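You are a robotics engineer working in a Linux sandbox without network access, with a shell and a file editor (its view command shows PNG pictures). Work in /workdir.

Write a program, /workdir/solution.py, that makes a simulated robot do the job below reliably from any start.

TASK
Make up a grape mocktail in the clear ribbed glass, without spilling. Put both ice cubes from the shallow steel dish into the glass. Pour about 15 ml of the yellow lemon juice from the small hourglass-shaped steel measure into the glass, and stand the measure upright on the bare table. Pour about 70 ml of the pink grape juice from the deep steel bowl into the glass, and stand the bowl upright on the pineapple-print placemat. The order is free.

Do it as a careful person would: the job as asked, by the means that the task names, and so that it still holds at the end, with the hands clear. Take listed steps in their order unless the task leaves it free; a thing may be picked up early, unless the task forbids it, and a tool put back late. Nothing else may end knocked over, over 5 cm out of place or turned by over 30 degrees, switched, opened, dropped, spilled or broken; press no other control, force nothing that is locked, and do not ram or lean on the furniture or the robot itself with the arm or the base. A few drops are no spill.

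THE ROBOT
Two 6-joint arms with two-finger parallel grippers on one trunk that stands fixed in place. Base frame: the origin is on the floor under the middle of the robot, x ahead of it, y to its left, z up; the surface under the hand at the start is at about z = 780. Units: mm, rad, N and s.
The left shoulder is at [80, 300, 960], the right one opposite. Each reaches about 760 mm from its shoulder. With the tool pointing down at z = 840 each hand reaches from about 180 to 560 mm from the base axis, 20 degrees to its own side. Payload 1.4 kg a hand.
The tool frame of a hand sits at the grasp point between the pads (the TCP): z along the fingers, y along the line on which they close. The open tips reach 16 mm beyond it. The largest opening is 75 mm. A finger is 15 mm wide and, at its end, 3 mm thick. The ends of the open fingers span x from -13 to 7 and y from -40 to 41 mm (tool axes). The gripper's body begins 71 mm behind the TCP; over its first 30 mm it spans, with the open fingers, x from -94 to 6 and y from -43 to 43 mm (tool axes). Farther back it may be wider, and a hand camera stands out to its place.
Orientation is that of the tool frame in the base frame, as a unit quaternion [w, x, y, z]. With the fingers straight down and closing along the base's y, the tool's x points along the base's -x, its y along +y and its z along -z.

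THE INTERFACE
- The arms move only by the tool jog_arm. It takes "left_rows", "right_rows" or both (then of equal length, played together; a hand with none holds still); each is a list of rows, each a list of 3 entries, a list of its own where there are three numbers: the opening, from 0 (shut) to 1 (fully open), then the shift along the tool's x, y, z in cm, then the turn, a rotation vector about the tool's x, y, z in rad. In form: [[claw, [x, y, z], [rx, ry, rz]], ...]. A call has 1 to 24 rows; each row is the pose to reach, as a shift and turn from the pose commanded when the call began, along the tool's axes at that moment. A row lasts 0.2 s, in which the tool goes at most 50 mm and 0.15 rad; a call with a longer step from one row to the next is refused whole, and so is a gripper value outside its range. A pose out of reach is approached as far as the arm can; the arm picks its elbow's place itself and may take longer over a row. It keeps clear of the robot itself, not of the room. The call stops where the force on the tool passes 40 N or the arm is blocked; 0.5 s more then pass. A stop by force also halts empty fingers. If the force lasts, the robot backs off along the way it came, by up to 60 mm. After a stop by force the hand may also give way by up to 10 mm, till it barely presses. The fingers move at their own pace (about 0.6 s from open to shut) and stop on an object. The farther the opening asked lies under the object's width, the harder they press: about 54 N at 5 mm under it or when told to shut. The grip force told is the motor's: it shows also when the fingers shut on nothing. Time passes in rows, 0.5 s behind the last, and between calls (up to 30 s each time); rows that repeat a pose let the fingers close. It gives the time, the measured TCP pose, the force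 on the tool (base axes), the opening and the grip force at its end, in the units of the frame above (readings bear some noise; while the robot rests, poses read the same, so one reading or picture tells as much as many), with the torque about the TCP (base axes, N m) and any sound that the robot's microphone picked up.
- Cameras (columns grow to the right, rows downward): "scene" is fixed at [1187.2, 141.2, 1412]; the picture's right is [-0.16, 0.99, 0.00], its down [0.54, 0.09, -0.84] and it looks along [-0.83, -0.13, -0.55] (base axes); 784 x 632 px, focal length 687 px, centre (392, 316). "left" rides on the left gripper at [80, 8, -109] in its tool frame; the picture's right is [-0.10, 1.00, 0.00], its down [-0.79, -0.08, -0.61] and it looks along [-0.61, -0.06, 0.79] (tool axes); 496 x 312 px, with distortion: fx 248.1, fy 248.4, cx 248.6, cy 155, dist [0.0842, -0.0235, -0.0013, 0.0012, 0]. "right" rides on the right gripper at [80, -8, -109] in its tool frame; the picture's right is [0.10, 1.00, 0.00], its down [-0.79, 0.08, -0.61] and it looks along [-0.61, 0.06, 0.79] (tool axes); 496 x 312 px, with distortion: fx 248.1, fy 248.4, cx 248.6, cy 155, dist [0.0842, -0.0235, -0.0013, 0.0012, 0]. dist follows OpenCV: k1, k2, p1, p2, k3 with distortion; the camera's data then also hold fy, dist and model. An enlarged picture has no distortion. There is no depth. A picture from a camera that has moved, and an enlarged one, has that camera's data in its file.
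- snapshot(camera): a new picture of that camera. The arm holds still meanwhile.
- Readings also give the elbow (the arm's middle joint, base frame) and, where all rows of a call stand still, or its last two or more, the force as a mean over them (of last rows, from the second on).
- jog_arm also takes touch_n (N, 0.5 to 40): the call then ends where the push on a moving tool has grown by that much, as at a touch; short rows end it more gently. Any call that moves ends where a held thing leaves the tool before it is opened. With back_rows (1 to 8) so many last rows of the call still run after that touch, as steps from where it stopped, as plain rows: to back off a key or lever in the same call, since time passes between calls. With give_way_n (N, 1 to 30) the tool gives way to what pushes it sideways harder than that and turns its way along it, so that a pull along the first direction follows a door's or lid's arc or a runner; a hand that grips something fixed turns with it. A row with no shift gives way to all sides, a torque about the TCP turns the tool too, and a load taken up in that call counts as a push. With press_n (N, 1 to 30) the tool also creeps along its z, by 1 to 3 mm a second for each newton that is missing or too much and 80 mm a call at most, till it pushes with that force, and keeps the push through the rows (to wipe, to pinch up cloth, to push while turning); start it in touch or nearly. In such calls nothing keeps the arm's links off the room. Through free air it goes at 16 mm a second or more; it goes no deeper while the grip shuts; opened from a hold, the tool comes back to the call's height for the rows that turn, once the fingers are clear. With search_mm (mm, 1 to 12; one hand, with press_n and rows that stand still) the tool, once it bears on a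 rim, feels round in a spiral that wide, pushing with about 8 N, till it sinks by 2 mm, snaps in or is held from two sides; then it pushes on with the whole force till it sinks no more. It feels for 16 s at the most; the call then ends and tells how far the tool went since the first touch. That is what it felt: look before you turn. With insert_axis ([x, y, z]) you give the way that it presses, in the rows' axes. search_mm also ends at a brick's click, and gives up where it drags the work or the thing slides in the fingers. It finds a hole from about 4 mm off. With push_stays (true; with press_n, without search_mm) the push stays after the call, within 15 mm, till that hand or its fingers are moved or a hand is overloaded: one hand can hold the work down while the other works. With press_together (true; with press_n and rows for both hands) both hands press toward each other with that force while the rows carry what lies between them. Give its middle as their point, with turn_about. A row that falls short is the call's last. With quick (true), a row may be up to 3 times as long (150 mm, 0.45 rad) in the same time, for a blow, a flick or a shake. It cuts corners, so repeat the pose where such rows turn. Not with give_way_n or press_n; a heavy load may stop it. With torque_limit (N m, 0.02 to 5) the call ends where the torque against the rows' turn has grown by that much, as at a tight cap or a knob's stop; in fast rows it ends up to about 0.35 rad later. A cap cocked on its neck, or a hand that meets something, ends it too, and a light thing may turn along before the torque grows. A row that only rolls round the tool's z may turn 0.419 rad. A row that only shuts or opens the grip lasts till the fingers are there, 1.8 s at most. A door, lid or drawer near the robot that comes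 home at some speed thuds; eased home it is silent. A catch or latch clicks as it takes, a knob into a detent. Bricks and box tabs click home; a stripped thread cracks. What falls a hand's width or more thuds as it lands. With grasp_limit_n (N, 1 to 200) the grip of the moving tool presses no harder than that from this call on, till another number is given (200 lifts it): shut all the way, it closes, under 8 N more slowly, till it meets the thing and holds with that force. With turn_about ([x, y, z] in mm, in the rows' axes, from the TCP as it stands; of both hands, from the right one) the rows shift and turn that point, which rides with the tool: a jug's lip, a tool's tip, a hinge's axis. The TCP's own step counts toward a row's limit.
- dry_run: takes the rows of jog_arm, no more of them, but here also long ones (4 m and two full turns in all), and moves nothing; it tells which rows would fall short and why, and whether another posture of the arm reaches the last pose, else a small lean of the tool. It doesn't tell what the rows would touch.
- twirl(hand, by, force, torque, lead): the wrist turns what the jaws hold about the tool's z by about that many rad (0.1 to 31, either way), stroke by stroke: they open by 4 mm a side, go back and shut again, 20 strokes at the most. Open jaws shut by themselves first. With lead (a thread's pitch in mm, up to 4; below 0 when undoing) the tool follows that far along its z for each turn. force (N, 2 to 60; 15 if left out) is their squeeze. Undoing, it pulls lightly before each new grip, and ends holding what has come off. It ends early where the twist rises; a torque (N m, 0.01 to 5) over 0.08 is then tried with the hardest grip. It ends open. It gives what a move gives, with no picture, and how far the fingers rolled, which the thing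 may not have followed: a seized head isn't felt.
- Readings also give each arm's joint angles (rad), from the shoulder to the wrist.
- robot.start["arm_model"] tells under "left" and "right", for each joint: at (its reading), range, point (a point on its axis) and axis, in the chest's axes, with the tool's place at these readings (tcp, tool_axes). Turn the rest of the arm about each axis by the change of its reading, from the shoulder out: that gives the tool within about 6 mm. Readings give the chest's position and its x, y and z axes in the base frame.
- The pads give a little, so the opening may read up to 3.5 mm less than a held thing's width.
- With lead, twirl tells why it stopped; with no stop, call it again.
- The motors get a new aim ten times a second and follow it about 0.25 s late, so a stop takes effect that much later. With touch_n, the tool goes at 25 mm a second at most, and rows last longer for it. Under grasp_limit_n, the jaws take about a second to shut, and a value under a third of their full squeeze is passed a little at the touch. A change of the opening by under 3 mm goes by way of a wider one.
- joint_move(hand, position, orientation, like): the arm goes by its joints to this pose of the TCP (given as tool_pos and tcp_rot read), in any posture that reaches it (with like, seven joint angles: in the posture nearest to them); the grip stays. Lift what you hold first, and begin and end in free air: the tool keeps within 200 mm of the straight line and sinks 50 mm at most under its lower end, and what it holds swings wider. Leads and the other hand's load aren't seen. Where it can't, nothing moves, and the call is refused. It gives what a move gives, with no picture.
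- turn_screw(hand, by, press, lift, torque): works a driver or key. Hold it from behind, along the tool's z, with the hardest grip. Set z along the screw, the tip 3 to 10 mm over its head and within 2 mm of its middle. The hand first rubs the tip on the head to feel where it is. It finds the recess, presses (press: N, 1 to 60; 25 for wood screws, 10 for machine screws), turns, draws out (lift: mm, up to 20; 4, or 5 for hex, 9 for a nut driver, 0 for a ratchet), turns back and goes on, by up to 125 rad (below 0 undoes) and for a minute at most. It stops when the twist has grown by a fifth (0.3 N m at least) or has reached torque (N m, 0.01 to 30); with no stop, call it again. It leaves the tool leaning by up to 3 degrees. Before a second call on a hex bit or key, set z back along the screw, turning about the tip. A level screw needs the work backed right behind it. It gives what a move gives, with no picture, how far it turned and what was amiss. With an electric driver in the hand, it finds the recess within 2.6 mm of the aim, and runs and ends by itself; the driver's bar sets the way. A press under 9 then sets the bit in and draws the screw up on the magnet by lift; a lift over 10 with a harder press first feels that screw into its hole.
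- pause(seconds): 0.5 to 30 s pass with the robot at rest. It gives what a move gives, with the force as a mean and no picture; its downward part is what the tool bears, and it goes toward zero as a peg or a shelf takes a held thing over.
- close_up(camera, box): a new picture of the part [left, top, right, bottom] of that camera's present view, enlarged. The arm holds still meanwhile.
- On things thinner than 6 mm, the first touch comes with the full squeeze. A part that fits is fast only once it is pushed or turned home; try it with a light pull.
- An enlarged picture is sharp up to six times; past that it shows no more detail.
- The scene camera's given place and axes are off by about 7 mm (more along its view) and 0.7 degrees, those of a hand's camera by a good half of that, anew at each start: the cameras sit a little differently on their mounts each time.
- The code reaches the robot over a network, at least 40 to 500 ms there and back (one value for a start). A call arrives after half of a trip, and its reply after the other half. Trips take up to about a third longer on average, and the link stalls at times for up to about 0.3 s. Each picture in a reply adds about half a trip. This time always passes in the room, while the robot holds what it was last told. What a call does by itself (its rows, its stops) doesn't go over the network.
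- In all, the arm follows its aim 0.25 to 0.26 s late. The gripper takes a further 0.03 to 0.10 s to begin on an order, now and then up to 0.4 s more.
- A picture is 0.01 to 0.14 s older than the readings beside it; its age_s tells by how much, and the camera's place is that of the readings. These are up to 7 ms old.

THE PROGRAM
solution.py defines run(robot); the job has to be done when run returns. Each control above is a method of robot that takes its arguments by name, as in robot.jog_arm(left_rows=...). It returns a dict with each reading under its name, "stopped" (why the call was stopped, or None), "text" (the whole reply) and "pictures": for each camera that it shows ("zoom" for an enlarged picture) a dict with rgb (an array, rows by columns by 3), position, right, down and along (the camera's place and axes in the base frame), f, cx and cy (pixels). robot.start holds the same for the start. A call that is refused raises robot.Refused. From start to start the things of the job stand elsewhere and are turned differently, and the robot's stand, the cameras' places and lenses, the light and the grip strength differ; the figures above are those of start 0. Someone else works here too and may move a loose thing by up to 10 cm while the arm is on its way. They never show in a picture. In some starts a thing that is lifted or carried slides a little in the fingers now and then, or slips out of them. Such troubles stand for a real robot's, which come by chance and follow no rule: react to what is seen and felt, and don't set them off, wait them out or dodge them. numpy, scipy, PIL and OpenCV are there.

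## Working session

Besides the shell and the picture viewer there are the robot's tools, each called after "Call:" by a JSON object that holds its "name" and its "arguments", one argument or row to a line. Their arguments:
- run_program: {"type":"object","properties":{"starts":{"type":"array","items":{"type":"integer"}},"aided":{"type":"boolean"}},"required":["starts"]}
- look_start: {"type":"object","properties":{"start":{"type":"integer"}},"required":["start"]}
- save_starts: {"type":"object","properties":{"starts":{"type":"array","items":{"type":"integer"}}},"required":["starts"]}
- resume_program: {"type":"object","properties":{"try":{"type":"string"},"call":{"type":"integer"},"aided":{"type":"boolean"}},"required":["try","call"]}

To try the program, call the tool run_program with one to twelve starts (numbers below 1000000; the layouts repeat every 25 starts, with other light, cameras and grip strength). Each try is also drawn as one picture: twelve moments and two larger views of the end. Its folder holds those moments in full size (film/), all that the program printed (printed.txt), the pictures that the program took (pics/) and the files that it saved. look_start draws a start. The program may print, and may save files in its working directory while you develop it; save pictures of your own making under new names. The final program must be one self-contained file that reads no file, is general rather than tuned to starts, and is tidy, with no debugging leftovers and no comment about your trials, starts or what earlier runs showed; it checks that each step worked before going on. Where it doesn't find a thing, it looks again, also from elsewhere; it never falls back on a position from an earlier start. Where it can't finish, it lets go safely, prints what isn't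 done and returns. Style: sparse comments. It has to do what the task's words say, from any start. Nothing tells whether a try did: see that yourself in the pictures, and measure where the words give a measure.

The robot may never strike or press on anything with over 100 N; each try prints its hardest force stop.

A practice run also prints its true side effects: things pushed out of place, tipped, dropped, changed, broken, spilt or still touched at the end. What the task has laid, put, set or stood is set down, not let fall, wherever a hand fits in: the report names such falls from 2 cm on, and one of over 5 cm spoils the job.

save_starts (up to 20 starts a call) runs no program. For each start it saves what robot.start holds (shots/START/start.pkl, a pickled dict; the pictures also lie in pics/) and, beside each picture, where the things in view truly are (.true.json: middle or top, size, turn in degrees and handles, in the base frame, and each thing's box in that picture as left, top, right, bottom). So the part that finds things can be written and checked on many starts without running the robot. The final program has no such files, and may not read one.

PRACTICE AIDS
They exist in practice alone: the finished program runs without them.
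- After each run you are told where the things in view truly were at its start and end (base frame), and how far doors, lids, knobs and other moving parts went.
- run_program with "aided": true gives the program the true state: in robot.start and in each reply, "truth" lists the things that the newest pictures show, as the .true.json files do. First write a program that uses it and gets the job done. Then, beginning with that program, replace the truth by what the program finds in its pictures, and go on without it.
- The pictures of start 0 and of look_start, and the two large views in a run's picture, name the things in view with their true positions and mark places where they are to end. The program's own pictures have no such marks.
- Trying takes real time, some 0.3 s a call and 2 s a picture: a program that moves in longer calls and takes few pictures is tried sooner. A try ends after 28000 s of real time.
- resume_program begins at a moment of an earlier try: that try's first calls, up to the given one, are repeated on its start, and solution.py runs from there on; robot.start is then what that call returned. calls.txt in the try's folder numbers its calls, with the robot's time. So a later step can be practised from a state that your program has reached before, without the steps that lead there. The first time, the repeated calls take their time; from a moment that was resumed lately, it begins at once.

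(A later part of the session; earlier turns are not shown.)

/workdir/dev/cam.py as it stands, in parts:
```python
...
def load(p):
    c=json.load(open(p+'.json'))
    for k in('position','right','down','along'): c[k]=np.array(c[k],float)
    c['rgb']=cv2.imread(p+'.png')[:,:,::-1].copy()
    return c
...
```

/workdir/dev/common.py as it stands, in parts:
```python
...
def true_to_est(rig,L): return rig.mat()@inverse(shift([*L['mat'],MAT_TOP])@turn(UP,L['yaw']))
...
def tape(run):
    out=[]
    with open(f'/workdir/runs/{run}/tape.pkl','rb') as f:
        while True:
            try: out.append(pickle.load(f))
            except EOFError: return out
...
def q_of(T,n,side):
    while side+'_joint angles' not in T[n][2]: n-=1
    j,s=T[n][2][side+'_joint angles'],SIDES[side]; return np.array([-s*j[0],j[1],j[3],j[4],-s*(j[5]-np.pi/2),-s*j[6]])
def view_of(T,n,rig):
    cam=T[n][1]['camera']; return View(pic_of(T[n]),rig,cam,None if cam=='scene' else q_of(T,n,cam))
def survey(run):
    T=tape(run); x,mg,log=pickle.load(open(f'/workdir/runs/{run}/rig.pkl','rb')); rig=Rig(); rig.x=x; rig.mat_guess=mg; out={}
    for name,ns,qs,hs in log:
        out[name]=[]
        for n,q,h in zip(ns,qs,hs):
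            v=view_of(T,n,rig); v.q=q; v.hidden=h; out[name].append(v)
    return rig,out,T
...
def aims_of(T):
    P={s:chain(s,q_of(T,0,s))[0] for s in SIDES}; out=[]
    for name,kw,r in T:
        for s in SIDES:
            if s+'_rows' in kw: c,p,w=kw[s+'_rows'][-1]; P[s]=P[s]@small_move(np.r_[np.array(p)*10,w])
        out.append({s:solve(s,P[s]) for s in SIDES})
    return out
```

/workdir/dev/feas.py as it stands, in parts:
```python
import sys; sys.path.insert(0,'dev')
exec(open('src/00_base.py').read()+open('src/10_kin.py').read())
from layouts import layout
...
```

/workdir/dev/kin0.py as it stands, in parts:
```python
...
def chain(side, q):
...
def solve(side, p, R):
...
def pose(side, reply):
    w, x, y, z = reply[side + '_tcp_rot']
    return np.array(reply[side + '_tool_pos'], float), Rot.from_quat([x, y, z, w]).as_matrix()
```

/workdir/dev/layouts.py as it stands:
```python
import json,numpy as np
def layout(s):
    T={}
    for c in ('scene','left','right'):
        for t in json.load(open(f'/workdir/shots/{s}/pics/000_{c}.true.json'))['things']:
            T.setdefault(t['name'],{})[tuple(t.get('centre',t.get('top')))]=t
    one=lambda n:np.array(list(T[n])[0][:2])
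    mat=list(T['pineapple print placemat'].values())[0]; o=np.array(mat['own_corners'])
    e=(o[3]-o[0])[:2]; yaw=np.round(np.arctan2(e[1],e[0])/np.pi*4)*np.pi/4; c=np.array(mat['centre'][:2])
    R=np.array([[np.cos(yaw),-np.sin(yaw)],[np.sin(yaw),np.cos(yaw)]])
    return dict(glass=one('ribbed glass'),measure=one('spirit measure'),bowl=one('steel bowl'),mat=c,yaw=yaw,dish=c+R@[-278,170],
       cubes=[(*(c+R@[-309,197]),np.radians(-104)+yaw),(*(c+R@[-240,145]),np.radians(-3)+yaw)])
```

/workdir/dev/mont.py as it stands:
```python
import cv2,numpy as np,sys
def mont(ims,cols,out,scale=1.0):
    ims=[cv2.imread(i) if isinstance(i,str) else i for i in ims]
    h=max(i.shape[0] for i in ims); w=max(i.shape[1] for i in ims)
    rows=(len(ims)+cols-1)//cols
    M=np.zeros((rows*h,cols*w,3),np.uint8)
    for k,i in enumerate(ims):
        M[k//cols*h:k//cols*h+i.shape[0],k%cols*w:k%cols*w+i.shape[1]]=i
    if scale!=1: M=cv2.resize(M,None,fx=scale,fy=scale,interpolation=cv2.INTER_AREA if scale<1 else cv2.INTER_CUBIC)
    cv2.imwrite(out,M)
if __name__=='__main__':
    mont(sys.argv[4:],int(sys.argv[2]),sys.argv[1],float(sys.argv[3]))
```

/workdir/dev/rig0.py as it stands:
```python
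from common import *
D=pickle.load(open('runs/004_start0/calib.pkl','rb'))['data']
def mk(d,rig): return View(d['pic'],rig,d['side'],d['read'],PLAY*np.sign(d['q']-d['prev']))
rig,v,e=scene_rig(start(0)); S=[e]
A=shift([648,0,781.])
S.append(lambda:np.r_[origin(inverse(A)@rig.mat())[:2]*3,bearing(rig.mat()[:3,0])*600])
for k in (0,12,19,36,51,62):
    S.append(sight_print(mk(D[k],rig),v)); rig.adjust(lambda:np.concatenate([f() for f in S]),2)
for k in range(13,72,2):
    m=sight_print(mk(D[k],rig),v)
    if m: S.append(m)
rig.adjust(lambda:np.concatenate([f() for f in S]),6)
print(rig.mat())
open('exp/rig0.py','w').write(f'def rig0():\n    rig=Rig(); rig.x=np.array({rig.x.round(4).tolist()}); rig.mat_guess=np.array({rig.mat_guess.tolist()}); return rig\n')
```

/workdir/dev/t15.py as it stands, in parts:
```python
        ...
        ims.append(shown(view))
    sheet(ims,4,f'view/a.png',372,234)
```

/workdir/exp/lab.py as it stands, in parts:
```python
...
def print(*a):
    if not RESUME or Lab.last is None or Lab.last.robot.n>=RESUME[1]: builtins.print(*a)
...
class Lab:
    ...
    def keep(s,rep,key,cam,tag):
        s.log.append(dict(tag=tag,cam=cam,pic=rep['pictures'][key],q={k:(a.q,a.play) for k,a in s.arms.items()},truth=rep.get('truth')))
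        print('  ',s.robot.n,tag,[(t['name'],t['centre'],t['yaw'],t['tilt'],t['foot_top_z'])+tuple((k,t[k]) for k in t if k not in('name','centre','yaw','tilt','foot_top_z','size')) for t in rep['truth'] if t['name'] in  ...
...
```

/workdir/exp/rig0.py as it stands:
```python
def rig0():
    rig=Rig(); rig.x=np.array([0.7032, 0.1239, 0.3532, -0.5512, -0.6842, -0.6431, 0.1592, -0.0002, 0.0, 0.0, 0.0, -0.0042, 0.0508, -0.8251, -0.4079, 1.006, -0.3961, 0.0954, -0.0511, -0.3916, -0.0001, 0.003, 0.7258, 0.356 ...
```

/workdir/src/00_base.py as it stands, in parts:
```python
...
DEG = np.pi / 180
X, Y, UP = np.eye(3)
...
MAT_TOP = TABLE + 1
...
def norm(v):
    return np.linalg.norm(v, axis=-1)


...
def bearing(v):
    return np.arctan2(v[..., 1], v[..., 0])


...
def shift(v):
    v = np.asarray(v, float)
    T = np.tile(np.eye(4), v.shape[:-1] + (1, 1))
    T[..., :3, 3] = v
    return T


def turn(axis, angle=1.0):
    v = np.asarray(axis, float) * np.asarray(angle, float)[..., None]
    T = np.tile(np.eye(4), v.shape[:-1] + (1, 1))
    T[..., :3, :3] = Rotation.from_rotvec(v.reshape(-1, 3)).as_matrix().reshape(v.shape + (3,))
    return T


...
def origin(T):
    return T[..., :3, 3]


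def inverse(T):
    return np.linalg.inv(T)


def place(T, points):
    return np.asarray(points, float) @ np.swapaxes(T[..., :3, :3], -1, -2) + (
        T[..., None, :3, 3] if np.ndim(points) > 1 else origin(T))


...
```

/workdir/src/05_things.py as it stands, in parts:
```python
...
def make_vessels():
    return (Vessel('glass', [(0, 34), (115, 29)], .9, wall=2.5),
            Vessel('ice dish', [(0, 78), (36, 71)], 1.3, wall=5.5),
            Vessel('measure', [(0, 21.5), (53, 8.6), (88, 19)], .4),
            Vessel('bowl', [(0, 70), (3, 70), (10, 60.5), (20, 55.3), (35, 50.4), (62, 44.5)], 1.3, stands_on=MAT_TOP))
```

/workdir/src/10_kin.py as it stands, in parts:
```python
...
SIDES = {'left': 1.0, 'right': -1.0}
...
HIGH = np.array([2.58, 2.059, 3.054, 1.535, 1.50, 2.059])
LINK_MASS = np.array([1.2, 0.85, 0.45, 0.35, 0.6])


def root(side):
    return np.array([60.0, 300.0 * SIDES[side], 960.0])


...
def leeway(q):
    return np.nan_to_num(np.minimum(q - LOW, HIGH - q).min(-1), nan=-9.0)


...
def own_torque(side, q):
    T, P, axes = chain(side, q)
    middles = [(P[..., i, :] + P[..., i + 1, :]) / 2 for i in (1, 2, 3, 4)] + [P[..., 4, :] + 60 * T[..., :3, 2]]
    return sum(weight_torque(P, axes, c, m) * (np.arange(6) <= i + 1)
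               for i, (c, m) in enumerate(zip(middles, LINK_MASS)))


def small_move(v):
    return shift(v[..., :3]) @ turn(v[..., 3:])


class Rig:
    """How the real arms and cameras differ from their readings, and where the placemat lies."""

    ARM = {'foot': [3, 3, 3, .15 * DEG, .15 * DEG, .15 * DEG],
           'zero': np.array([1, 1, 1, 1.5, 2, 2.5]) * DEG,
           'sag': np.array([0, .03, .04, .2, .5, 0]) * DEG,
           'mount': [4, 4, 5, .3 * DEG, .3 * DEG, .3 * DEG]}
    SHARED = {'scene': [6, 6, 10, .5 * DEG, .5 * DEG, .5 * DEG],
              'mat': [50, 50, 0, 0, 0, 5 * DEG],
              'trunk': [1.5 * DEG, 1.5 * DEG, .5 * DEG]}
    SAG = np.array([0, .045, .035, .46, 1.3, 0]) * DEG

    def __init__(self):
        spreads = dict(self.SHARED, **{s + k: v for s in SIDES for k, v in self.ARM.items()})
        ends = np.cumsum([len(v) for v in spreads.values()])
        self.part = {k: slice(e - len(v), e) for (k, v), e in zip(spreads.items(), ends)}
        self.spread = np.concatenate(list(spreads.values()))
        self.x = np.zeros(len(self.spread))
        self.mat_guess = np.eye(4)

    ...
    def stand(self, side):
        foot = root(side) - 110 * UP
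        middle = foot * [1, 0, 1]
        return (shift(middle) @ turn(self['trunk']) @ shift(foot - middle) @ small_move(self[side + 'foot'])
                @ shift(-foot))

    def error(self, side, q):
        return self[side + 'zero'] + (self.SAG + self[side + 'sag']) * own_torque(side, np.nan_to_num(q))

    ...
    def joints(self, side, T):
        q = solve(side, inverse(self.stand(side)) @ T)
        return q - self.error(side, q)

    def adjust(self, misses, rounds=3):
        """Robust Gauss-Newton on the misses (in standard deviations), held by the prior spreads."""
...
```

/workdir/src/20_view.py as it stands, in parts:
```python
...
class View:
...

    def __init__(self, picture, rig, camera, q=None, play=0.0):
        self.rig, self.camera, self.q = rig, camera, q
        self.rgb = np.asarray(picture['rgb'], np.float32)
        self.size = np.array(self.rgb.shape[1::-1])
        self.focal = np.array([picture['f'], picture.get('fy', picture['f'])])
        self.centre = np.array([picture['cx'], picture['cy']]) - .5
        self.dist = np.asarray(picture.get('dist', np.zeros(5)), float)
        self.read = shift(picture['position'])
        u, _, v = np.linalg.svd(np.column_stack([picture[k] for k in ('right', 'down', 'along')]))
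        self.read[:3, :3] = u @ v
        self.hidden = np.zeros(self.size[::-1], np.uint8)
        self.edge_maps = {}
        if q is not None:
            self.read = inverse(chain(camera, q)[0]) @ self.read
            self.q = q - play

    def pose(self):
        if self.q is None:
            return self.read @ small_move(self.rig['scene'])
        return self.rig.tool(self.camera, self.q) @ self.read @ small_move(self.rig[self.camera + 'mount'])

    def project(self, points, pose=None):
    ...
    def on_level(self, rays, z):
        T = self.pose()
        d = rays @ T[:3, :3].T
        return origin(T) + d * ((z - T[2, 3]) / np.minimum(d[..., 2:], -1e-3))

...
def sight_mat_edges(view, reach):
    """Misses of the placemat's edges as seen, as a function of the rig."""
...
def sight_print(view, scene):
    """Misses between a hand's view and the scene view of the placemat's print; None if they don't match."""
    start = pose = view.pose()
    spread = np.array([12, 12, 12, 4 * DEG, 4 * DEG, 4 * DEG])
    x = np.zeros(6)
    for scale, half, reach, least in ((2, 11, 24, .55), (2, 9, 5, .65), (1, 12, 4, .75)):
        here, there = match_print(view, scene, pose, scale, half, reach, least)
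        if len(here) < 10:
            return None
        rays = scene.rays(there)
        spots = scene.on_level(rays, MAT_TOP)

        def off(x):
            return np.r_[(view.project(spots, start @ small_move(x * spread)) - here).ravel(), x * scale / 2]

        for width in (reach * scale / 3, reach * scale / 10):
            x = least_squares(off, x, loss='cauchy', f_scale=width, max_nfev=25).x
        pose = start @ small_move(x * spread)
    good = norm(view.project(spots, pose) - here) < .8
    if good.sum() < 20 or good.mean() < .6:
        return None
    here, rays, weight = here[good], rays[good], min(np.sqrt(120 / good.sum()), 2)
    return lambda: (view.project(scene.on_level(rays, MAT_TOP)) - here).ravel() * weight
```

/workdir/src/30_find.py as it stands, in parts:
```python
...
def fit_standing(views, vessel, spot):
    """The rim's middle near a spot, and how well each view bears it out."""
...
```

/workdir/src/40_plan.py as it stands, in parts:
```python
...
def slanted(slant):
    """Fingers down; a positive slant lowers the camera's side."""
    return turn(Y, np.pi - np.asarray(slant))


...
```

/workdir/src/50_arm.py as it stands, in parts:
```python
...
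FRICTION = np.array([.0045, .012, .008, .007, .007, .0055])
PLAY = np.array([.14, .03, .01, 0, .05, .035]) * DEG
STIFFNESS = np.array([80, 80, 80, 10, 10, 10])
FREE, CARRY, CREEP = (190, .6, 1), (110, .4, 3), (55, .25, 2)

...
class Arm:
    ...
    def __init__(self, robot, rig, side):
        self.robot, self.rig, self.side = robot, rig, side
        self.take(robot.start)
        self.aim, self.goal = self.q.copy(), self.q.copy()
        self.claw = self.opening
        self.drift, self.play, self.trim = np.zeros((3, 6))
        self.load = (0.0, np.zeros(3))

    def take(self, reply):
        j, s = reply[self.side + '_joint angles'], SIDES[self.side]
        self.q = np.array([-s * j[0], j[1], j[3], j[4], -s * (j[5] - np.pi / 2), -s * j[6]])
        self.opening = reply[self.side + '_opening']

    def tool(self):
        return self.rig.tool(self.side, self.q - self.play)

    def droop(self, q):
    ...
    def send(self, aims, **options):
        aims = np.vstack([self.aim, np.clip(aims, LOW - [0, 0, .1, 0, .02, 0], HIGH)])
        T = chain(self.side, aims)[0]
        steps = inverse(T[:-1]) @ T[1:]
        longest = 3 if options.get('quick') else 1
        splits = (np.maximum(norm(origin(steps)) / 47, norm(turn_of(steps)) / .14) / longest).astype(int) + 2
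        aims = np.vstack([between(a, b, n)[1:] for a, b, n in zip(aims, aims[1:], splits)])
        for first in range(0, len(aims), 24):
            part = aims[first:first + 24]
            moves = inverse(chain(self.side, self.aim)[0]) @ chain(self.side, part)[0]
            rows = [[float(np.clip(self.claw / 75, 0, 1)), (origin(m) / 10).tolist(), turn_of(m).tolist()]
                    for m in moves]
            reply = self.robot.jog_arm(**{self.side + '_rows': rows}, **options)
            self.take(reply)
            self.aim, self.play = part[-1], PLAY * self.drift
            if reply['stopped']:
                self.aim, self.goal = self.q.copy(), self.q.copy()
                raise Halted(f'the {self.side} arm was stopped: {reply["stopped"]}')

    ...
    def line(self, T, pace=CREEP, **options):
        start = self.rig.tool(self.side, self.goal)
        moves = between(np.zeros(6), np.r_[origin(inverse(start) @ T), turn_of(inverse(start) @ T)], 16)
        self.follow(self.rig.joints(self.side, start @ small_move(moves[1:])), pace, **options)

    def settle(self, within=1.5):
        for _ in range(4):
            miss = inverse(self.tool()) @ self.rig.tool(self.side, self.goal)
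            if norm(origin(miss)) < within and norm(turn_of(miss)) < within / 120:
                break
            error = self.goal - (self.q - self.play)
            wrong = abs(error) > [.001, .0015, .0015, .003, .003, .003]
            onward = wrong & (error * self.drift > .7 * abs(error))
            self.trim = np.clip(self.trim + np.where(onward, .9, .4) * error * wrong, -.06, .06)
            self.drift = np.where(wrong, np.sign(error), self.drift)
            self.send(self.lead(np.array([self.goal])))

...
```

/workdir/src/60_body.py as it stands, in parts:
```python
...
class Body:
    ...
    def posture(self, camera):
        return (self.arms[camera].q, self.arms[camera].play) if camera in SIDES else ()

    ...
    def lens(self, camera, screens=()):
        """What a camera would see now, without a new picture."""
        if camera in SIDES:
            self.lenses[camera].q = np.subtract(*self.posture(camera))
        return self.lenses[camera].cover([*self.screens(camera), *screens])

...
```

```bash
cd /workdir && cat > dev/t17.py <<'E'
from common import *
def lin(run):
    T=tape(run); x,mg,sn,data=pickle.load(open(f'runs/{run}/pairs.pkl','rb')); rig=Rig(); rig.x=x.copy(); rig.mat_guess=mg; scene=view_of(T,sn,rig); out=[]
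    for d in data:
        v=view_of(T,d['n'],rig); s=d['side']; q=d['q']; e0=rig.error(s,q); w=min(np.sqrt(120/len(d['here'])),2)
        def f(p):
            cam=rig.stand(s)@shift(root(s))@small_move(p[6:12])@shift(-root(s))@chain(s,q+e0+p[:6])[0]@v.read@small_move(rig[s+'mount']+p[12:18])
            C=scene.pose()@small_move(p[18:24]); r=(d['rays']*[1+p[24],1+p[24],1])@C[:3,:3].T; P=origin(C)+r*(MAT_TOP-C[2,3])/r[:,2:]
            return (((v.project(P,cam)-v.centre)*(1+p[25])+v.centre+p[26:28])-d['here']).ravel()*w
        r0=f(np.zeros(28)); J=np.array([(f(np.eye(28)[i]*1e-5)-r0)*1e5 for i in range(28)]).T
        Q,R=np.linalg.qr(J[:,12:18]); U,sv,_=np.linalg.svd(J/np.linalg.norm(J,axis=0),full_matrices=False); U=U[:,:9]
        out.append(dict(side=s,q=q,aim=d['aim'],n=d['n'],J=U.T@J,r=U.T@(r0-J[:,:6]@e0-J[:,12:18]@rig[s+'mount']),rest=np.sqrt(((r0-Q@(Q.T@r0))**2).mean())))
    return out
pickle.dump({r:lin(r) for r in sys.argv[1:]},open('dev/lin.pkl','wb'))
E
python3 dev/t17.py 015_start3 015_start6 015_start8 015_start15 015_start22 015_start41
cat > dev/t18.py <<'E'
from common import *
D=pickle.load(open('dev/lin.pkl','rb'))
for run in D:
    for d in D[run]:
        d['g']=own_torque(d['side'],d['q']); d['f']=STIFFNESS*(d['q']-d['aim']); d['t']=d['g']+d['f']
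def fit(views,feats,sig,noise,px=.6,show=False):
    """feats(d)->(k,6); sig (k,6)"""
    k=len(sig); na=6*k+15; N=2*na+7
    S=np.r_[np.tile(np.r_[np.ravel(sig),[6,6,6,.01,.01,.01],[4,4,5,.3*DEG,.3*DEG,.3*DEG],[1e-5,.001,.001]],2),[6,6,10,.01,.01,.01,1e-5]]
    H=np.eye(N); g=np.zeros(N); c=0; keep=[]
    for d in views:
        J=d['J']; A=np.zeros((len(J),N)); o=na*(d['side']=='right')
        A[:,o:o+6*k]=np.hstack([J[:,:6]*f for f in feats(d)]); A[:,o+6*k:o+na]=np.c_[J[:,6:18],J[:,25:28]]; A[:,-7:]=J[:,18:25]; A*=S
        C=px**2*np.eye(len(J))+(J[:,:6]*noise**2)@J[:,:6].T; W=np.linalg.inv(C)
        H+=A.T@W@A; g+=A.T@W@d['r']; c+=d['r']@W@d['r']+np.linalg.slogdet(C)[1]; keep.append((A,W))
    x=-np.linalg.solve(H,g); c+=g@x+np.linalg.slogdet(H)[1]
    if show:
        for d,(A,W) in zip(views,keep):
            d['res']=-(noise**2)*(d['J'][:,:6].T@W@(d['r']+A@x)); o=na*(d['side']=='right'); d['fit']=((x*S)[o:o+6*k].reshape(k,6)*np.array(feats(d)))
        return c,(x*S)[:2*na].reshape(2,na),(np.sqrt(np.diag(np.linalg.inv(H)))*S)[:2*na].reshape(2,na)
    return c
one=np.ones(6); Z=np.array([1,1,1,1.5,2,2.5])*DEG*1.5; CS=np.array([.1,.1,.1,1,1,1])*DEG
if __name__=='__main__':
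  print('rest',np.mean([d['rest'] for r in D for d in D[r]]))
  models={'zero':(lambda d:[one],[Z]),
  'g':(lambda d:[one,d['g']],[Z,CS]),
  't':(lambda d:[one,d['t']],[Z,CS]),
  'g,f':(lambda d:[one,d['g'],d['f']],[Z,CS,3*CS]),
  'g,sf':(lambda d:[one,d['g'],np.sign(d['f'])],[Z,CS,one*.2*DEG]),
  'g,sf,sg':(lambda d:[one,d['g'],np.sign(d['f']),np.sign(d['g'])],[Z,CS,one*.2*DEG,one*.2*DEG]),
  'g,sf,q':(lambda d:[one,d['g'],np.sign(d['f']),d['q']],[Z,CS,one*.2*DEG,one*.01]),
  'g,sf,sin':(lambda d:[one,d['g'],np.sign(d['f']),np.sin(d['q']),np.cos(d['q'])],[Z,CS,one*.2*DEG,one*.01,one*.01]),
  }
  for t0 in (.02,.1,.2,.4,.8):
    models[f't,tanh t {t0}']=(lambda d,t0=t0:[one,d['t'],np.tanh(d['t']/t0)],[Z,CS,one*.3*DEG])
    models[f'g,sf,tanh g {t0}']=(lambda d,t0=t0:[one,d['g'],np.sign(d['f']),np.tanh(d['g']/t0)],[Z,CS,one*.2*DEG,one*.3*DEG])
  for name,(f,s) in models.items():
    print(f'{name:20}',[round(sum(fit(D[r],f,s,one*n*DEG) for r in D)) for n in (.01,.02,.04,.08,.16)])
E
python3 dev/t18.py
```

```text
rest 0.15511675482103748
zero                 [43615, 17949, 8689, 6107, 6414]
g                    [37654, 14285, 6788, 5400, 6250]
t                    [13295, 6692, 4760, 4973, 6208]
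g,f                  [11909, 6179, 4614, 4982, 6294]
g,sf                 [12874, 6455, 4668, 4976, 6276]
g,sf,sg              [11411, 6017, 4595, 5007, 6324]
g,sf,q               [11840, 6253, 4760, 5145, 6440]
g,sf,sin             [11202, 6208, 4869, 5261, 6519]
t,tanh t 0.02        [10559, 5689, 4419, 4860, 6199]
g,sf,tanh g 0.02     [11110, 5857, 4501, 4943, 6281]
t,tanh t 0.1         [10207, 5483, 4301, 4790, 6157]
g,sf,tanh g 0.1      [10830, 5751, 4459, 4921, 6267]
t,tanh t 0.2         [10278, 5477, 4274, 4766, 6139]
g,sf,tanh g 0.2      [10978, 5826, 4493, 4933, 6269]
t,tanh t 0.4         [10758, 5717, 4367, 4788, 6135]
g,sf,tanh g 0.4      [11882, 6191, 4601, 4961, 6275]
t,tanh t 0.8         [12106, 6210, 4504, 4820, 6139]
g,sf,tanh g 0.8      [12670, 6385, 4650, 4974, 6277]
```

```bash
cd /workdir && cat > dev/t19.py <<'E'
from t18 import *
t0=np.full(6,.2); noise=one*.04*DEG; kf=one.copy(); px=.6
def F(t0,kf): return lambda d:[one,d['g']+kf*d['f'],np.tanh((d['g']+kf*d['f'])/t0)]
S=[Z,CS,one*.3*DEG]
def cost(t0,noise,kf): return sum(fit(D[r],F(t0,kf),S,noise,px) for r in D)
best=cost(t0,noise,kf)
for it in range(3):
    for arr in (noise,t0,kf):
        for j in range(6):
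            for m in ((.5,2) if it<2 else (.7,1.4)):
                arr[j]*=m; c=cost(t0,noise,kf)
                if c<best-1: best=c; break
                arr[j]/=m
np.set_printoptions(precision=3)
print(best,t0,noise/DEG,kf)
X_=[]
for r in D:
    c,x,sd=fit(D[r],F(t0,kf),S,noise,px,True)
    for i in range(2): print(r[4:],'zero',(x[i,:6]/DEG).round(1),'sag',(x[i,6:12]/DEG).round(3),'lash',(x[i,12:18]/DEG).round(2),'mount',x[i,24:27].round(1))
print('sd',sd[0,:18]/DEG,sd[0,24:27])
import matplotlib; matplotlib.use('Agg'); import matplotlib.pyplot as plt
fig,ax=plt.subplots(3,6,figsize=(16,7)); al=[d for r in D for d in D[r]]
for j in range(6):
    for i,k in enumerate(('t','f','q')): ax[i,j].plot([d[k][j] for d in al],[d['res'][j]/DEG for d in al],'.',ms=3); ax[i,j].set_title(f'{k}{j+1}',fontsize=8)
plt.tight_layout(); plt.savefig('view/a.png',dpi=85)
E
time python3 dev/t19.py
```

```text
3878.8866921823355 [0.2 0.2 0.2 0.1 0.1 0.4] [0.056 0.01  0.028 0.04  0.04  0.02 ] [1.   1.   0.35 0.25 0.35 0.5 ]
start3 zero [ 1.6  1.4 -0.   2.9  2.1 -2.1] sag [0.085 0.048 0.045 0.295 0.209 1.05 ] lash [ 0.12  0.06 -0.    0.22  0.27  0.23] mount [-0.8  3.2 -0.6]
start3 zero [ 1.2  0.6 -0.7 -3.2 -0.6  1.9] sag [0.014 0.033 0.054 0.575 0.459 0.34 ] lash [ 0.16  0.03 -0.03 -0.02  0.19  0.08] mount [-3.   0.   0.1]
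start6 zero [-0.6  0.1 -0.1  2.3  0.7 -1.5] sag [-0.     0.043  0.03   0.325  0.336  0.615] lash [ 0.17  0.01 -0.    0.17  0.18  0.14] mount [ 2.  -0.9 -8.5]
start6 zero [-0.5  0.4  0.2  5.1  0.3  2.2] sag [0.025 0.043 0.018 0.41  0.463 0.51 ] lash [0.18 0.02 0.01 0.12 0.2  0.12] mount [  1.    1.3 -12.3]
start8 zero [ 0.2 -0.   0.4  3.2  0.6  0.8] sag [0.041 0.057 0.048 0.4   0.187 0.839] lash [ 0.15 -0.    0.01  0.09  0.26  0.19] mount [ 0.2  4.9 -0.6]
start8 zero [ 0.8  0.4 -0.   1.5  1.8 -2.8] sag [0.024 0.049 0.024 0.387 0.202 0.425] lash [ 0.16  0.02 -0.   -0.03  0.27  0.1 ] mount [ 5.5  1.9 -8.3]
start15 zero [-0.5  0.  -0.4 -0.4 -1.6 -0.2] sag [0.048 0.044 0.086 0.318 0.411 0.63 ] lash [ 0.14  0.   -0.02  0.01  0.19  0.14] mount [ 2.5  3.5 -4.3]
start15 zero [ 0.   0.5 -0.2  2.7 -0.2  0.7] sag [-0.011  0.045  0.049  0.431  0.614  0.409] lash [ 0.17  0.02 -0.01  0.04  0.15  0.09] mount [-3.1  2.4 -0.4]
start22 zero [ 0.   0.1 -0.  -0.4 -0.4 -3.2] sag [0.05  0.039 0.04  0.35  0.181 0.579] lash [ 0.14  0.   -0.    0.04  0.22  0.13] mount [-5.2  0.6  3.2]
start22 zero [-0.1  0.5 -0.4 -0.9 -1.3  0.3] sag [-0.004  0.033  0.043  0.362  0.604  0.568] lash [ 0.18  0.02 -0.02  0.17  0.17  0.13] mount [ 2.9 -1.4 -0.6]
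start41 zero [ 0.3  0.6  0.1  1.8 -0.6 -2. ] sag [-0.021  0.042  0.046  0.356  0.733  0.948] lash [0.19 0.02 0.   0.03 0.17 0.21] mount [2.2 0.6 7.9]
start41 zero [ 0.6 -0.5  0.3  0.5  1.  -0.2] sag [0.065 0.044 0.026 0.383 0.708 0.621] lash [ 0.14 -0.11  0.01  0.1   0.14  0.14] mount [-3.4 -0.7  1.5]
sd [0.579 0.336 0.319 0.318 0.043 0.299 0.09  0.004 0.02  0.082 0.489 0.647 0.035 0.294 0.294 0.297 0.082 0.246] [0.637 0.224 0.392]Traceback (most recent call last):
  File "/workdir/dev/t19.py", line 21, in <module>
    import matplotlib; matplotlib.use('Agg'); import matplotlib.pyplot as plt
    ^^^^^^^^^^^^^^^^^
ModuleNotFoundError: No module named 'matplotlib'

real	0m2.182s
user	0m2.291s
sys	0m0.062s
```

```bash
cd /workdir && cat > dev/t20.py <<'E'
from t18 import *
from scipy.optimize import minimize
np.set_printoptions(precision=3)
for run in D:
    T=tape(run)
    for d in D[run]: d['r0']=d['r'].copy(); d['dr']=-np.sign(d['f'])
Z2=np.array([.8,.7,.5,2.3,1.5,2])*DEG
def err(d,p,kind):
    g,f,dr=d['g'],d['f'],d['dr']; sag=np.repeat(p[:2],3)*DEG; lash=p[2]*DEG
    if kind==0: return sag*(g+f)+lash*np.tanh((g+p[4]*f)/p[3])
    if kind==1: return sag*(g+p[5]*f)+lash*np.clip(g/p[3]-p[4]*dr,-1,1)
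    if kind==2: w=np.clip(g/p[3],-1,1); return sag*(g+p[5]*f)+lash*(w-(1-abs(w))*p[4]*dr)
    if kind==3: w=np.tanh(g/p[3]); return sag*(g+p[5]*f)+lash*(w-(1-abs(w))*p[4]*dr)
    if kind==4: return sag*(g+p[5]*f)+lash*np.clip((g+p[4]*f)/p[3],-1,1)
    if kind==5: return sag*(g+p[5]*f)+lash*np.tanh(g/p[3]-p[4]*dr)
def cost(p,kind,noise,show=False):
    for r in D:
        for d in D[r]: d['r']=d['r0']+d['J'][:,:6]@err(d,p,kind)
    if show: return [fit(D[r],lambda d:[one],[Z2],noise,.6,True) for r in D]
    return sum(fit(D[r],lambda d:[one],[Z2],noise) for r in D)
noise=np.array([.056,.01,.028,.04,.04,.02])*DEG
for kind in range(6):
    m=minimize(cost,[.043,.38,.16,.15,1,1],args=(kind,noise),method='Nelder-Mead',options=dict(maxfev=200)); print(kind,round(m.fun),m.x)
    if kind==0 or m.fun<best[0]: best=m.fun,m.x,kind
cost(best[1],best[2],noise,True); al=[d for r in D for d in D[r]]
im=np.full((3*220,6*250,3),255,np.uint8)
for j in range(6):
    for i,k in enumerate(('g','f','q')):
        x=np.array([d[k][j] for d in al]); y=np.array([d['res'][j]/DEG for d in al]); cv2.putText(im,f'{k}{j+1} {x.min():.2f}..{x.max():.2f}',(j*250+5,i*220+14),0,.45,(0,0,0))
        cv2.line(im,(j*250+5,i*220+110),(j*250+245,i*220+110),(200,200,200))
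        for a,b,d in zip(x,y,al): cv2.circle(im,(int(j*250+10+230*(a-x.min())/(np.ptp(x)+1e-9)),int(i*220+110-np.clip(b*500,-105,105))),1,(255,0,0) if d['dr'][j]>0 else (0,0,255),-1)
cv2.imwrite('view/a.png',im)
E
time python3 dev/t20.py
```

```text
0 3604 [0.043 0.323 0.184 0.086 0.238 1.611]
1 4374 [0.056 0.304 0.192 0.097 0.282 0.763]
2 4357 [0.047 0.268 0.222 0.159 0.233 1.157]
3 4293 [0.047 0.268 0.226 0.116 0.235 1.044]
4 3616 [0.043 0.33  0.161 0.085 0.244 0.974]
5 4362 [0.052 0.256 0.232 0.129 0.222 0.979]
real	0m22.157s
user	0m22.229s
sys	0m0.093s
```

View /workdir/view/a.png

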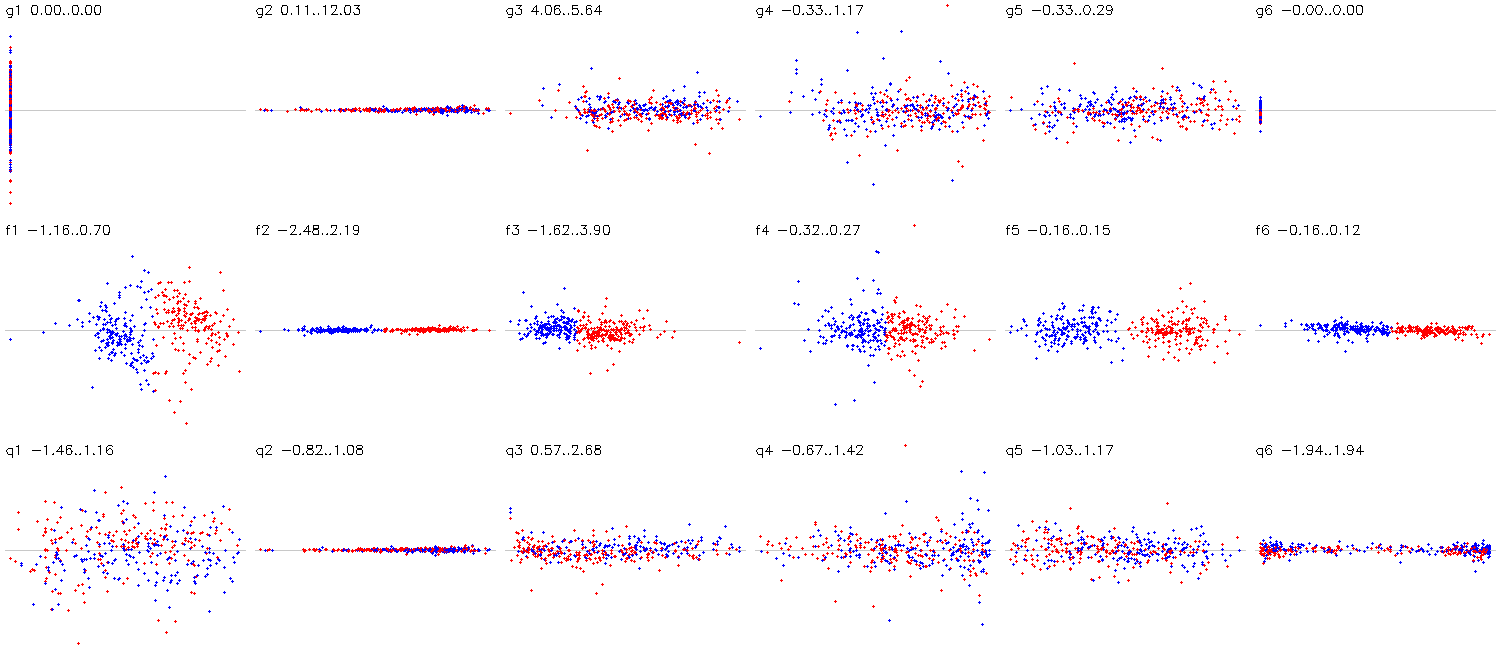

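```bash
cd /workdir && python3 - <<'E'
import re
def sub(path,a,b):
    s=open(path).read(); assert s.count(a)==1,(path,a,s.count(a)); open(path,'w').write(s.replace(a,b))
k='src/10_kin.py'
sub(k,"LINK_MASS = np.array([1.2, 0.85, 0.45, 0.35, 0.6])\n","LINK_MASS = np.array([1.2, 0.85, 0.45, 0.35, 0.6])\nSTIFFNESS = np.array([80, 80, 80, 10, 10, 10])\nWOBBLE = np.array([.06, .015, .03, .04, .04, .02]) * DEG\n")
sub(k,"def small_move(v):",'''def flex(weight, rub=0.0):
    """How far the joints give and shift in their gears under the torques of weight and friction (N m)."""
    return .06 * (weight + rub) / STIFFNESS + .184 * DEG * np.tanh((weight + .24 * rub) / .086)


def small_move(v):''')
sub(k,"""np.array([1, 1, 1, 1.5, 2, 2.5]) * DEG,
           'sag': np.array([0, .03, .04, .2, .5, 0]) * DEG,
           'mount': [4, 4, 5,""","""np.array([.8, .7, .6, 2.3, 1.8, 2.2]) * DEG,
           'mount': [3.5, 3, 5.5,""")
sub(k,"    SAG = np.array([0, .045, .035, .46, 1.3, 0]) * DEG\n","")
sub(k,"(self.SAG + self[side + 'sag']) * own_torque(side, np.nan_to_num(q))","flex(own_torque(side, np.nan_to_num(q)))")
k='src/50_arm.py'
sub(k,"PLAY = np.array([.14, .03, .01, 0, .05, .035]) * DEG\nSTIFFNESS = np.array([80, 80, 80, 10, 10, 10])\n","")
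sub(k,"""        self.take(robot.start)
        self.aim, self.goal = self.q.copy(), self.q.copy()
        self.claw = self.opening
        self.drift, self.play, self.trim = np.zeros((3, 6))
        self.load = (0.0, np.zeros(3))
""","""        self.take(robot.start)
        self.aim, self.goal, self.claw = self.q, self.q, self.opening
        self.drift, self.trim = np.zeros((2, 6))
        self.load = (0.0, np.zeros(3))
""")
sub(k,"""    def tool(self):
        return self.rig.tool(self.side, self.q - self.play)
""","""    def actual(self):
        \"\"\"The joints' readings, with what the load and friction add to their flex.\"\"\"
        own, droop = own_torque(self.side, self.q), self.droop(self.q)
        return self.q + flex(own + STIFFNESS * droop, STIFFNESS * (self.q - self.aim - droop)) - flex(own)

    def tool(self):
        return self.rig.tool(self.side, self.actual())
""")
sub(k,"self.aim, self.play = part[-1], PLAY * self.drift","self.aim = part[-1]")
sub(k,"self.goal - (self.q - self.play)","self.goal - self.actual()")
k='src/60_body.py'
sub(k,"(self.arms[camera].q, self.arms[camera].play)","(self.arms[camera].q, self.arms[camera].actual())")
sub(k,"np.subtract(*self.posture(camera))","self.arms[camera].actual()")
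k='src/20_view.py'
sub(k,"camera, q=None, play=0.0):","camera, reading=None, q=None):")
sub(k,"""            self.read = inverse(chain(camera, q)[0]) @ self.read
            self.q = q - play

    def pose(self):""","""            self.read = inverse(chain(camera, reading)[0]) @ self.read

    def pose(self, wobble=0.0):""")
sub(k,"self.rig.tool(self.camera, self.q) @","self.rig.tool(self.camera, self.q + wobble) @")
sub(k,"""    return lambda: (view.project(scene.on_level(rays, MAT_TOP)) - here).ravel() * weight
""","""    return sighting(view, lambda: scene.on_level(rays, MAT_TOP), here, weight)


def sighting(view, spots, pixels, weight):
    \"\"\"Misses of spots in a hand's view, less what the joints' wobble explains, as a function of the rig.\"\"\"
    moved = view.project(spots(), view.pose(np.diag(WOBBLE))) - view.project(spots())
    _, sizes, ways = np.linalg.svd(moved.reshape(6, -1) * weight, full_matrices=False)

    def misses():
        off = (view.project(spots()) - pixels).ravel() * weight
        return off - (ways @ off * (1 - 1 / np.hypot(1, sizes))) @ ways
    return misses
""")
E
sed -i "s/None if cam=='scene' else q_of(T,n,cam))/*([] if cam=='scene' else [q_of(T,n,cam),actual_of(T,n,cam)]))/; s/v.q=q; v.hidden=h/v.hidden=h/" dev/common.py
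cat >> dev/common.py <<'E'
_A={}
def actual_of(T,n,s):
    if id(T) not in _A: _A[id(T)]=aims_of(T),T
    q=q_of(T,n,s); own=own_torque(s,q); return q+flex(own,STIFFNESS*(q-_A[id(T)][0][n][s]))-flex(own)
def sub(path,a,b):
    s=open(path).read(); assert s.count(a)==1,(path,a,s.count(a)); open(path,'w').write(s.replace(a,b))
E
cat > dev/ed.py <<'E'
def sub(path,a,b):
    path='/workdir/'+path; s=open(path).read(); assert s.count(a)==1,(path,a,s.count(a)); open(path,'w').write(s.replace(a,b))
E
cat > dev/t21.py <<'E'
from common import *
np.set_printoptions(precision=1)
def calibrated(run,count):
    rig,out,T=survey(run); x,mg,sn,data=pickle.load(open(f'runs/{run}/pairs.pkl','rb')); scene=view_of(T,sn,rig); sights=[sight_mat_edges(scene,5)]
    for s in SIDES:
        for d in [d for d in data if d['side']==s][:count]:
            sights.append(sighting(view_of(T,d['n'],rig),lambda d=d:scene.on_level(d['rays'],MAT_TOP),d['here'],min(np.sqrt(120/len(d['here'])),2)))
    rig.adjust(lambda:np.concatenate([m() for m in sights]),4); return rig,out,T
if __name__=='__main__':
  for run in sys.argv[1:]:
    L=layout(int(run.split('start')[1])%25); V={v.name:v for v in make_vessels()}; ref=None
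    for count in (20,7,5):
        rig,out,T=calibrated(run,count); offs=[]; ats=[]
        for name,views in out.items():
            v=V[name]; at,s=fit_standing(views[:1],v,place(true_to_est(rig,L),np.r_[L[name.split()[-1]],v.top])); ats.append(at)
            offs+=[norm(fit_standing([w],v,at)[0]-at) for w in views[1:]]
        if ref is None: ref=[(s,i,rig.joints(s,shift(at)@turn(UP,bearing(at-root(s)))@slanted((50 if i==len(ats)-1 else 10)*DEG))) for s in SIDES for i,at in enumerate(ats)]; ref=[r for r in ref if leeway(r[2])>0]
        print(run,count,'chi',(rig.x**2).sum().round(),'views',np.array(offs),'tcp',np.array([norm(origin(rig.tool(s,q))-ats[i]) for s,i,q in ref]),rig['leftmount'][:3],rig['rightmount'][:3])
        if count==20: print('    ',{k:rig.x[rig.part[k]] for k in ('trunk','leftfoot','rightfoot')})
        if count==5: pickle.dump(rig.x,open(f'runs/{run}/x.pkl','wb'))
E
python3 - <<'E'
import sys; sys.path.insert(0,'/workdir/dev')
from ed import sub
sub('dev/common.py',"rig=Rig(); rig.x=x; rig.mat_guess=mg; out={}","rig=Rig(); rig.mat_guess=mg; out={}\n    if glob.glob(f'/workdir/runs/{run}/x.pkl'): rig.x=pickle.load(open(f'/workdir/runs/{run}/x.pkl','rb'))")
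E
export OMP_NUM_THREADS=1; (python3 dev/t21.py 015_start3 015_start6 015_start8 > /tmp/a & python3 dev/t21.py 015_start15 015_start22 015_start41 > /tmp/b; wait); cat /tmp/a /tmp/b | sed 's/array//g'
```

```text
015_start3 20 chi 77.0 views [1.8 1.1 1.8 1.2 0.7 1.7] tcp [0.1 0.2] [-0.8  3.1 -0.9] [-3.   0.6 -0.3]
     {'trunk': ([ 0. , -0.9, -2.3]), 'leftfoot': ([ 2.5,  1.2, -0.4,  0.8, -2.9,  0.4]), 'rightfoot': ([-2.7, -1.8, -0.1, -0.7,  2.9,  0.3])}
015_start3 7 chi 67.0 views [0.2 0.5 0.5 0.8 1.8 1.7] tcp [1. 2.] [-0.5  1.9  0.8] [-2.9  0.4  1.5]
015_start3 5 chi 64.0 views [0.8 0.8 0.4 0.7 2.3 1.9] tcp [1.3 2.5] [-0.5  1.8  1.2] [-3.   0.1  1.5]
015_start6 20 chi 38.0 views [0.7 1.2 0.6 0.9 0.4 0.6 1.1 1.6 1.7] tcp [0.1 0.1 0.1 0.1 0.3] [ 1.9 -0.7 -8.3] [  0.8   1.1 -11.9]
     {'trunk': ([-0.1, -0.6,  1. ]), 'leftfoot': ([-0.5,  1. , -0.7, -0.5,  0.6, -0.2]), 'rightfoot': ([ 1.7, -1. , -2.1,  0.1, -0.7, -0.1])}
015_start6 7 chi 32.0 views [0.8 1.6 0.7 0.8 0.8 1.9 0.2 1.2 1.4] tcp [0.7 0.2 0.6 0.2 1.4] [ 1.8 -0.5 -8.3] [  1.    0.4 -11.2]
015_start6 5 chi 27.0 views [0.9 2.  0.7 1.2 0.6 3.  1.1 1.9 1.3] tcp [1.1 0.8 1.4 0.8 3.1] [ 1.3 -1.2 -7.5] [ 1.2 -0.3 -9.9]
015_start8 20 chi 27.0 views [1.4 0.7 0.3 1.8 1.  0.8 0.4 2.3 0.9] tcp [0.2 0.2 0.1 0.1 0.1] [ 0.2  4.7 -0.2] [ 5.3  1.7 -7.9]
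     {'trunk': ([ 0.1, -0.5, -0.5]), 'leftfoot': ([ 1.4, -0.2, -0.8,  0.6, -0.7,  0.1]), 'rightfoot': ([-0.4, -0. , -0.2, -0.4,  0.7,  0.3])}
015_start8 7 chi 26.0 views [0.3 1.  0.7 1.8 0.9 1.  0.5 1.9 1.5] tcp [0.4 0.7 0.7 0.3 0.5] [0.6 4.6 0.1] [ 5.2  1.8 -7.6]
015_start8 5 chi 25.0 views [0.9 1.2 1.4 1.6 1.  0.9 0.6 2.6 1.5] tcp [0.8 1.2 0.7 0.4 0.7] [0.7 4.4 0.6] [ 5.1  2.1 -7.7]
015_start15 20 chi 26.0 views [1.6 0.7 0.7 2.  0.8 1.8 1.  2.9 0.6] tcp [0.1 0.1 0.1 0.  0.2 0.1] [ 2.4  3.5 -4.3] [-3.   2.5 -0.6]
     {'trunk': ([ 0. , -0.6,  1.1]), 'leftfoot': ([-0.7,  0.1, -0.5, -0.4,  1.2, -0.2]), 'rightfoot': ([ 1.6, -0.2, -1.6,  0.1, -1.3, -0.1])}
015_start15 7 chi 21.0 views [1.6 0.8 0.6 2.  0.7 2.2 0.6 2.  0.7] tcp [0.1 0.2 0.2 0.4 1.5 1.5] [ 2.3  3.4 -4.5] [-2.9  2.   0.5]
015_start15 5 chi 16.0 views [1.5 0.8 0.6 1.9 0.7 4.8 2.7 3.5 2.2] tcp [0.4 0.2 0.2 0.1 4.1 3.9] [ 2.1  3.4 -4.3] [-2.7  0.4  2.7]
015_start22 20 chi 18.0 views [1.  1.6 1.2 1.1 0.9 0.7 1.3 1.6 1.6] tcp [0.  0.  0.1] [-5.3  0.5  3.3] [ 3.  -1.4 -0.6]
     {'trunk': ([-0.1, -0.5, -0.2]), 'leftfoot': ([-0.2,  0.5,  0.3, -0.1,  1. , -0. ]), 'rightfoot': ([-0.2, -0.5, -1.3, -0.3, -1.1, -0. ])}
015_start22 7 chi 14.0 views [1.2 2.  1.6 0.5 0.8 0.8 1.7 1.  1. ] tcp [1.  0.7 0.8] [-5.4  0.5  2.8] [ 2.9 -1.8 -0.7]
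015_start22 5 chi 14.0 views [1.  1.9 2.1 0.3 0.7 0.7 1.9 1.  1.1] tcp [0.8 0.6 1.6] [-5.4  0.4  3.1] [ 2.6 -2.  -0.1]
015_start41 20 chi 32.0 views [0.7 1.4 0.6 1.2 1.9 0.8 0.8 0.7 3.9] tcp [0.1 0.1 0.1 0.1] [2.2 0.4 7.9] [-3.3 -0.7  1.7]
     {'trunk': ([ 0.1, -0.3, -0.1]), 'leftfoot': ([ 0.6, -0.1, -0.2, -0. , -2.4,  0.1]), 'rightfoot': ([-0.5, -0.2, -0.2,  0. ,  2.4,  0.2])}
015_start41 7 chi 24.0 views [0.4 1.2 0.8 0.6 0.7 2.7 2.2 1.3 4.3] tcp [1.3 1.4 1.5 0.9] [ 3.2 -1.   8.2] [-3.5 -1.3  3.1]
015_start41 5 chi 22.0 views [0.5 1.  0.6 0.7 1.2 2.2 1.5 1.  4. ] tcp [0.9 0.7 0.7 0.9] [ 3.4 -1.   6.2] [-3.5 -1.4  2.3]
```

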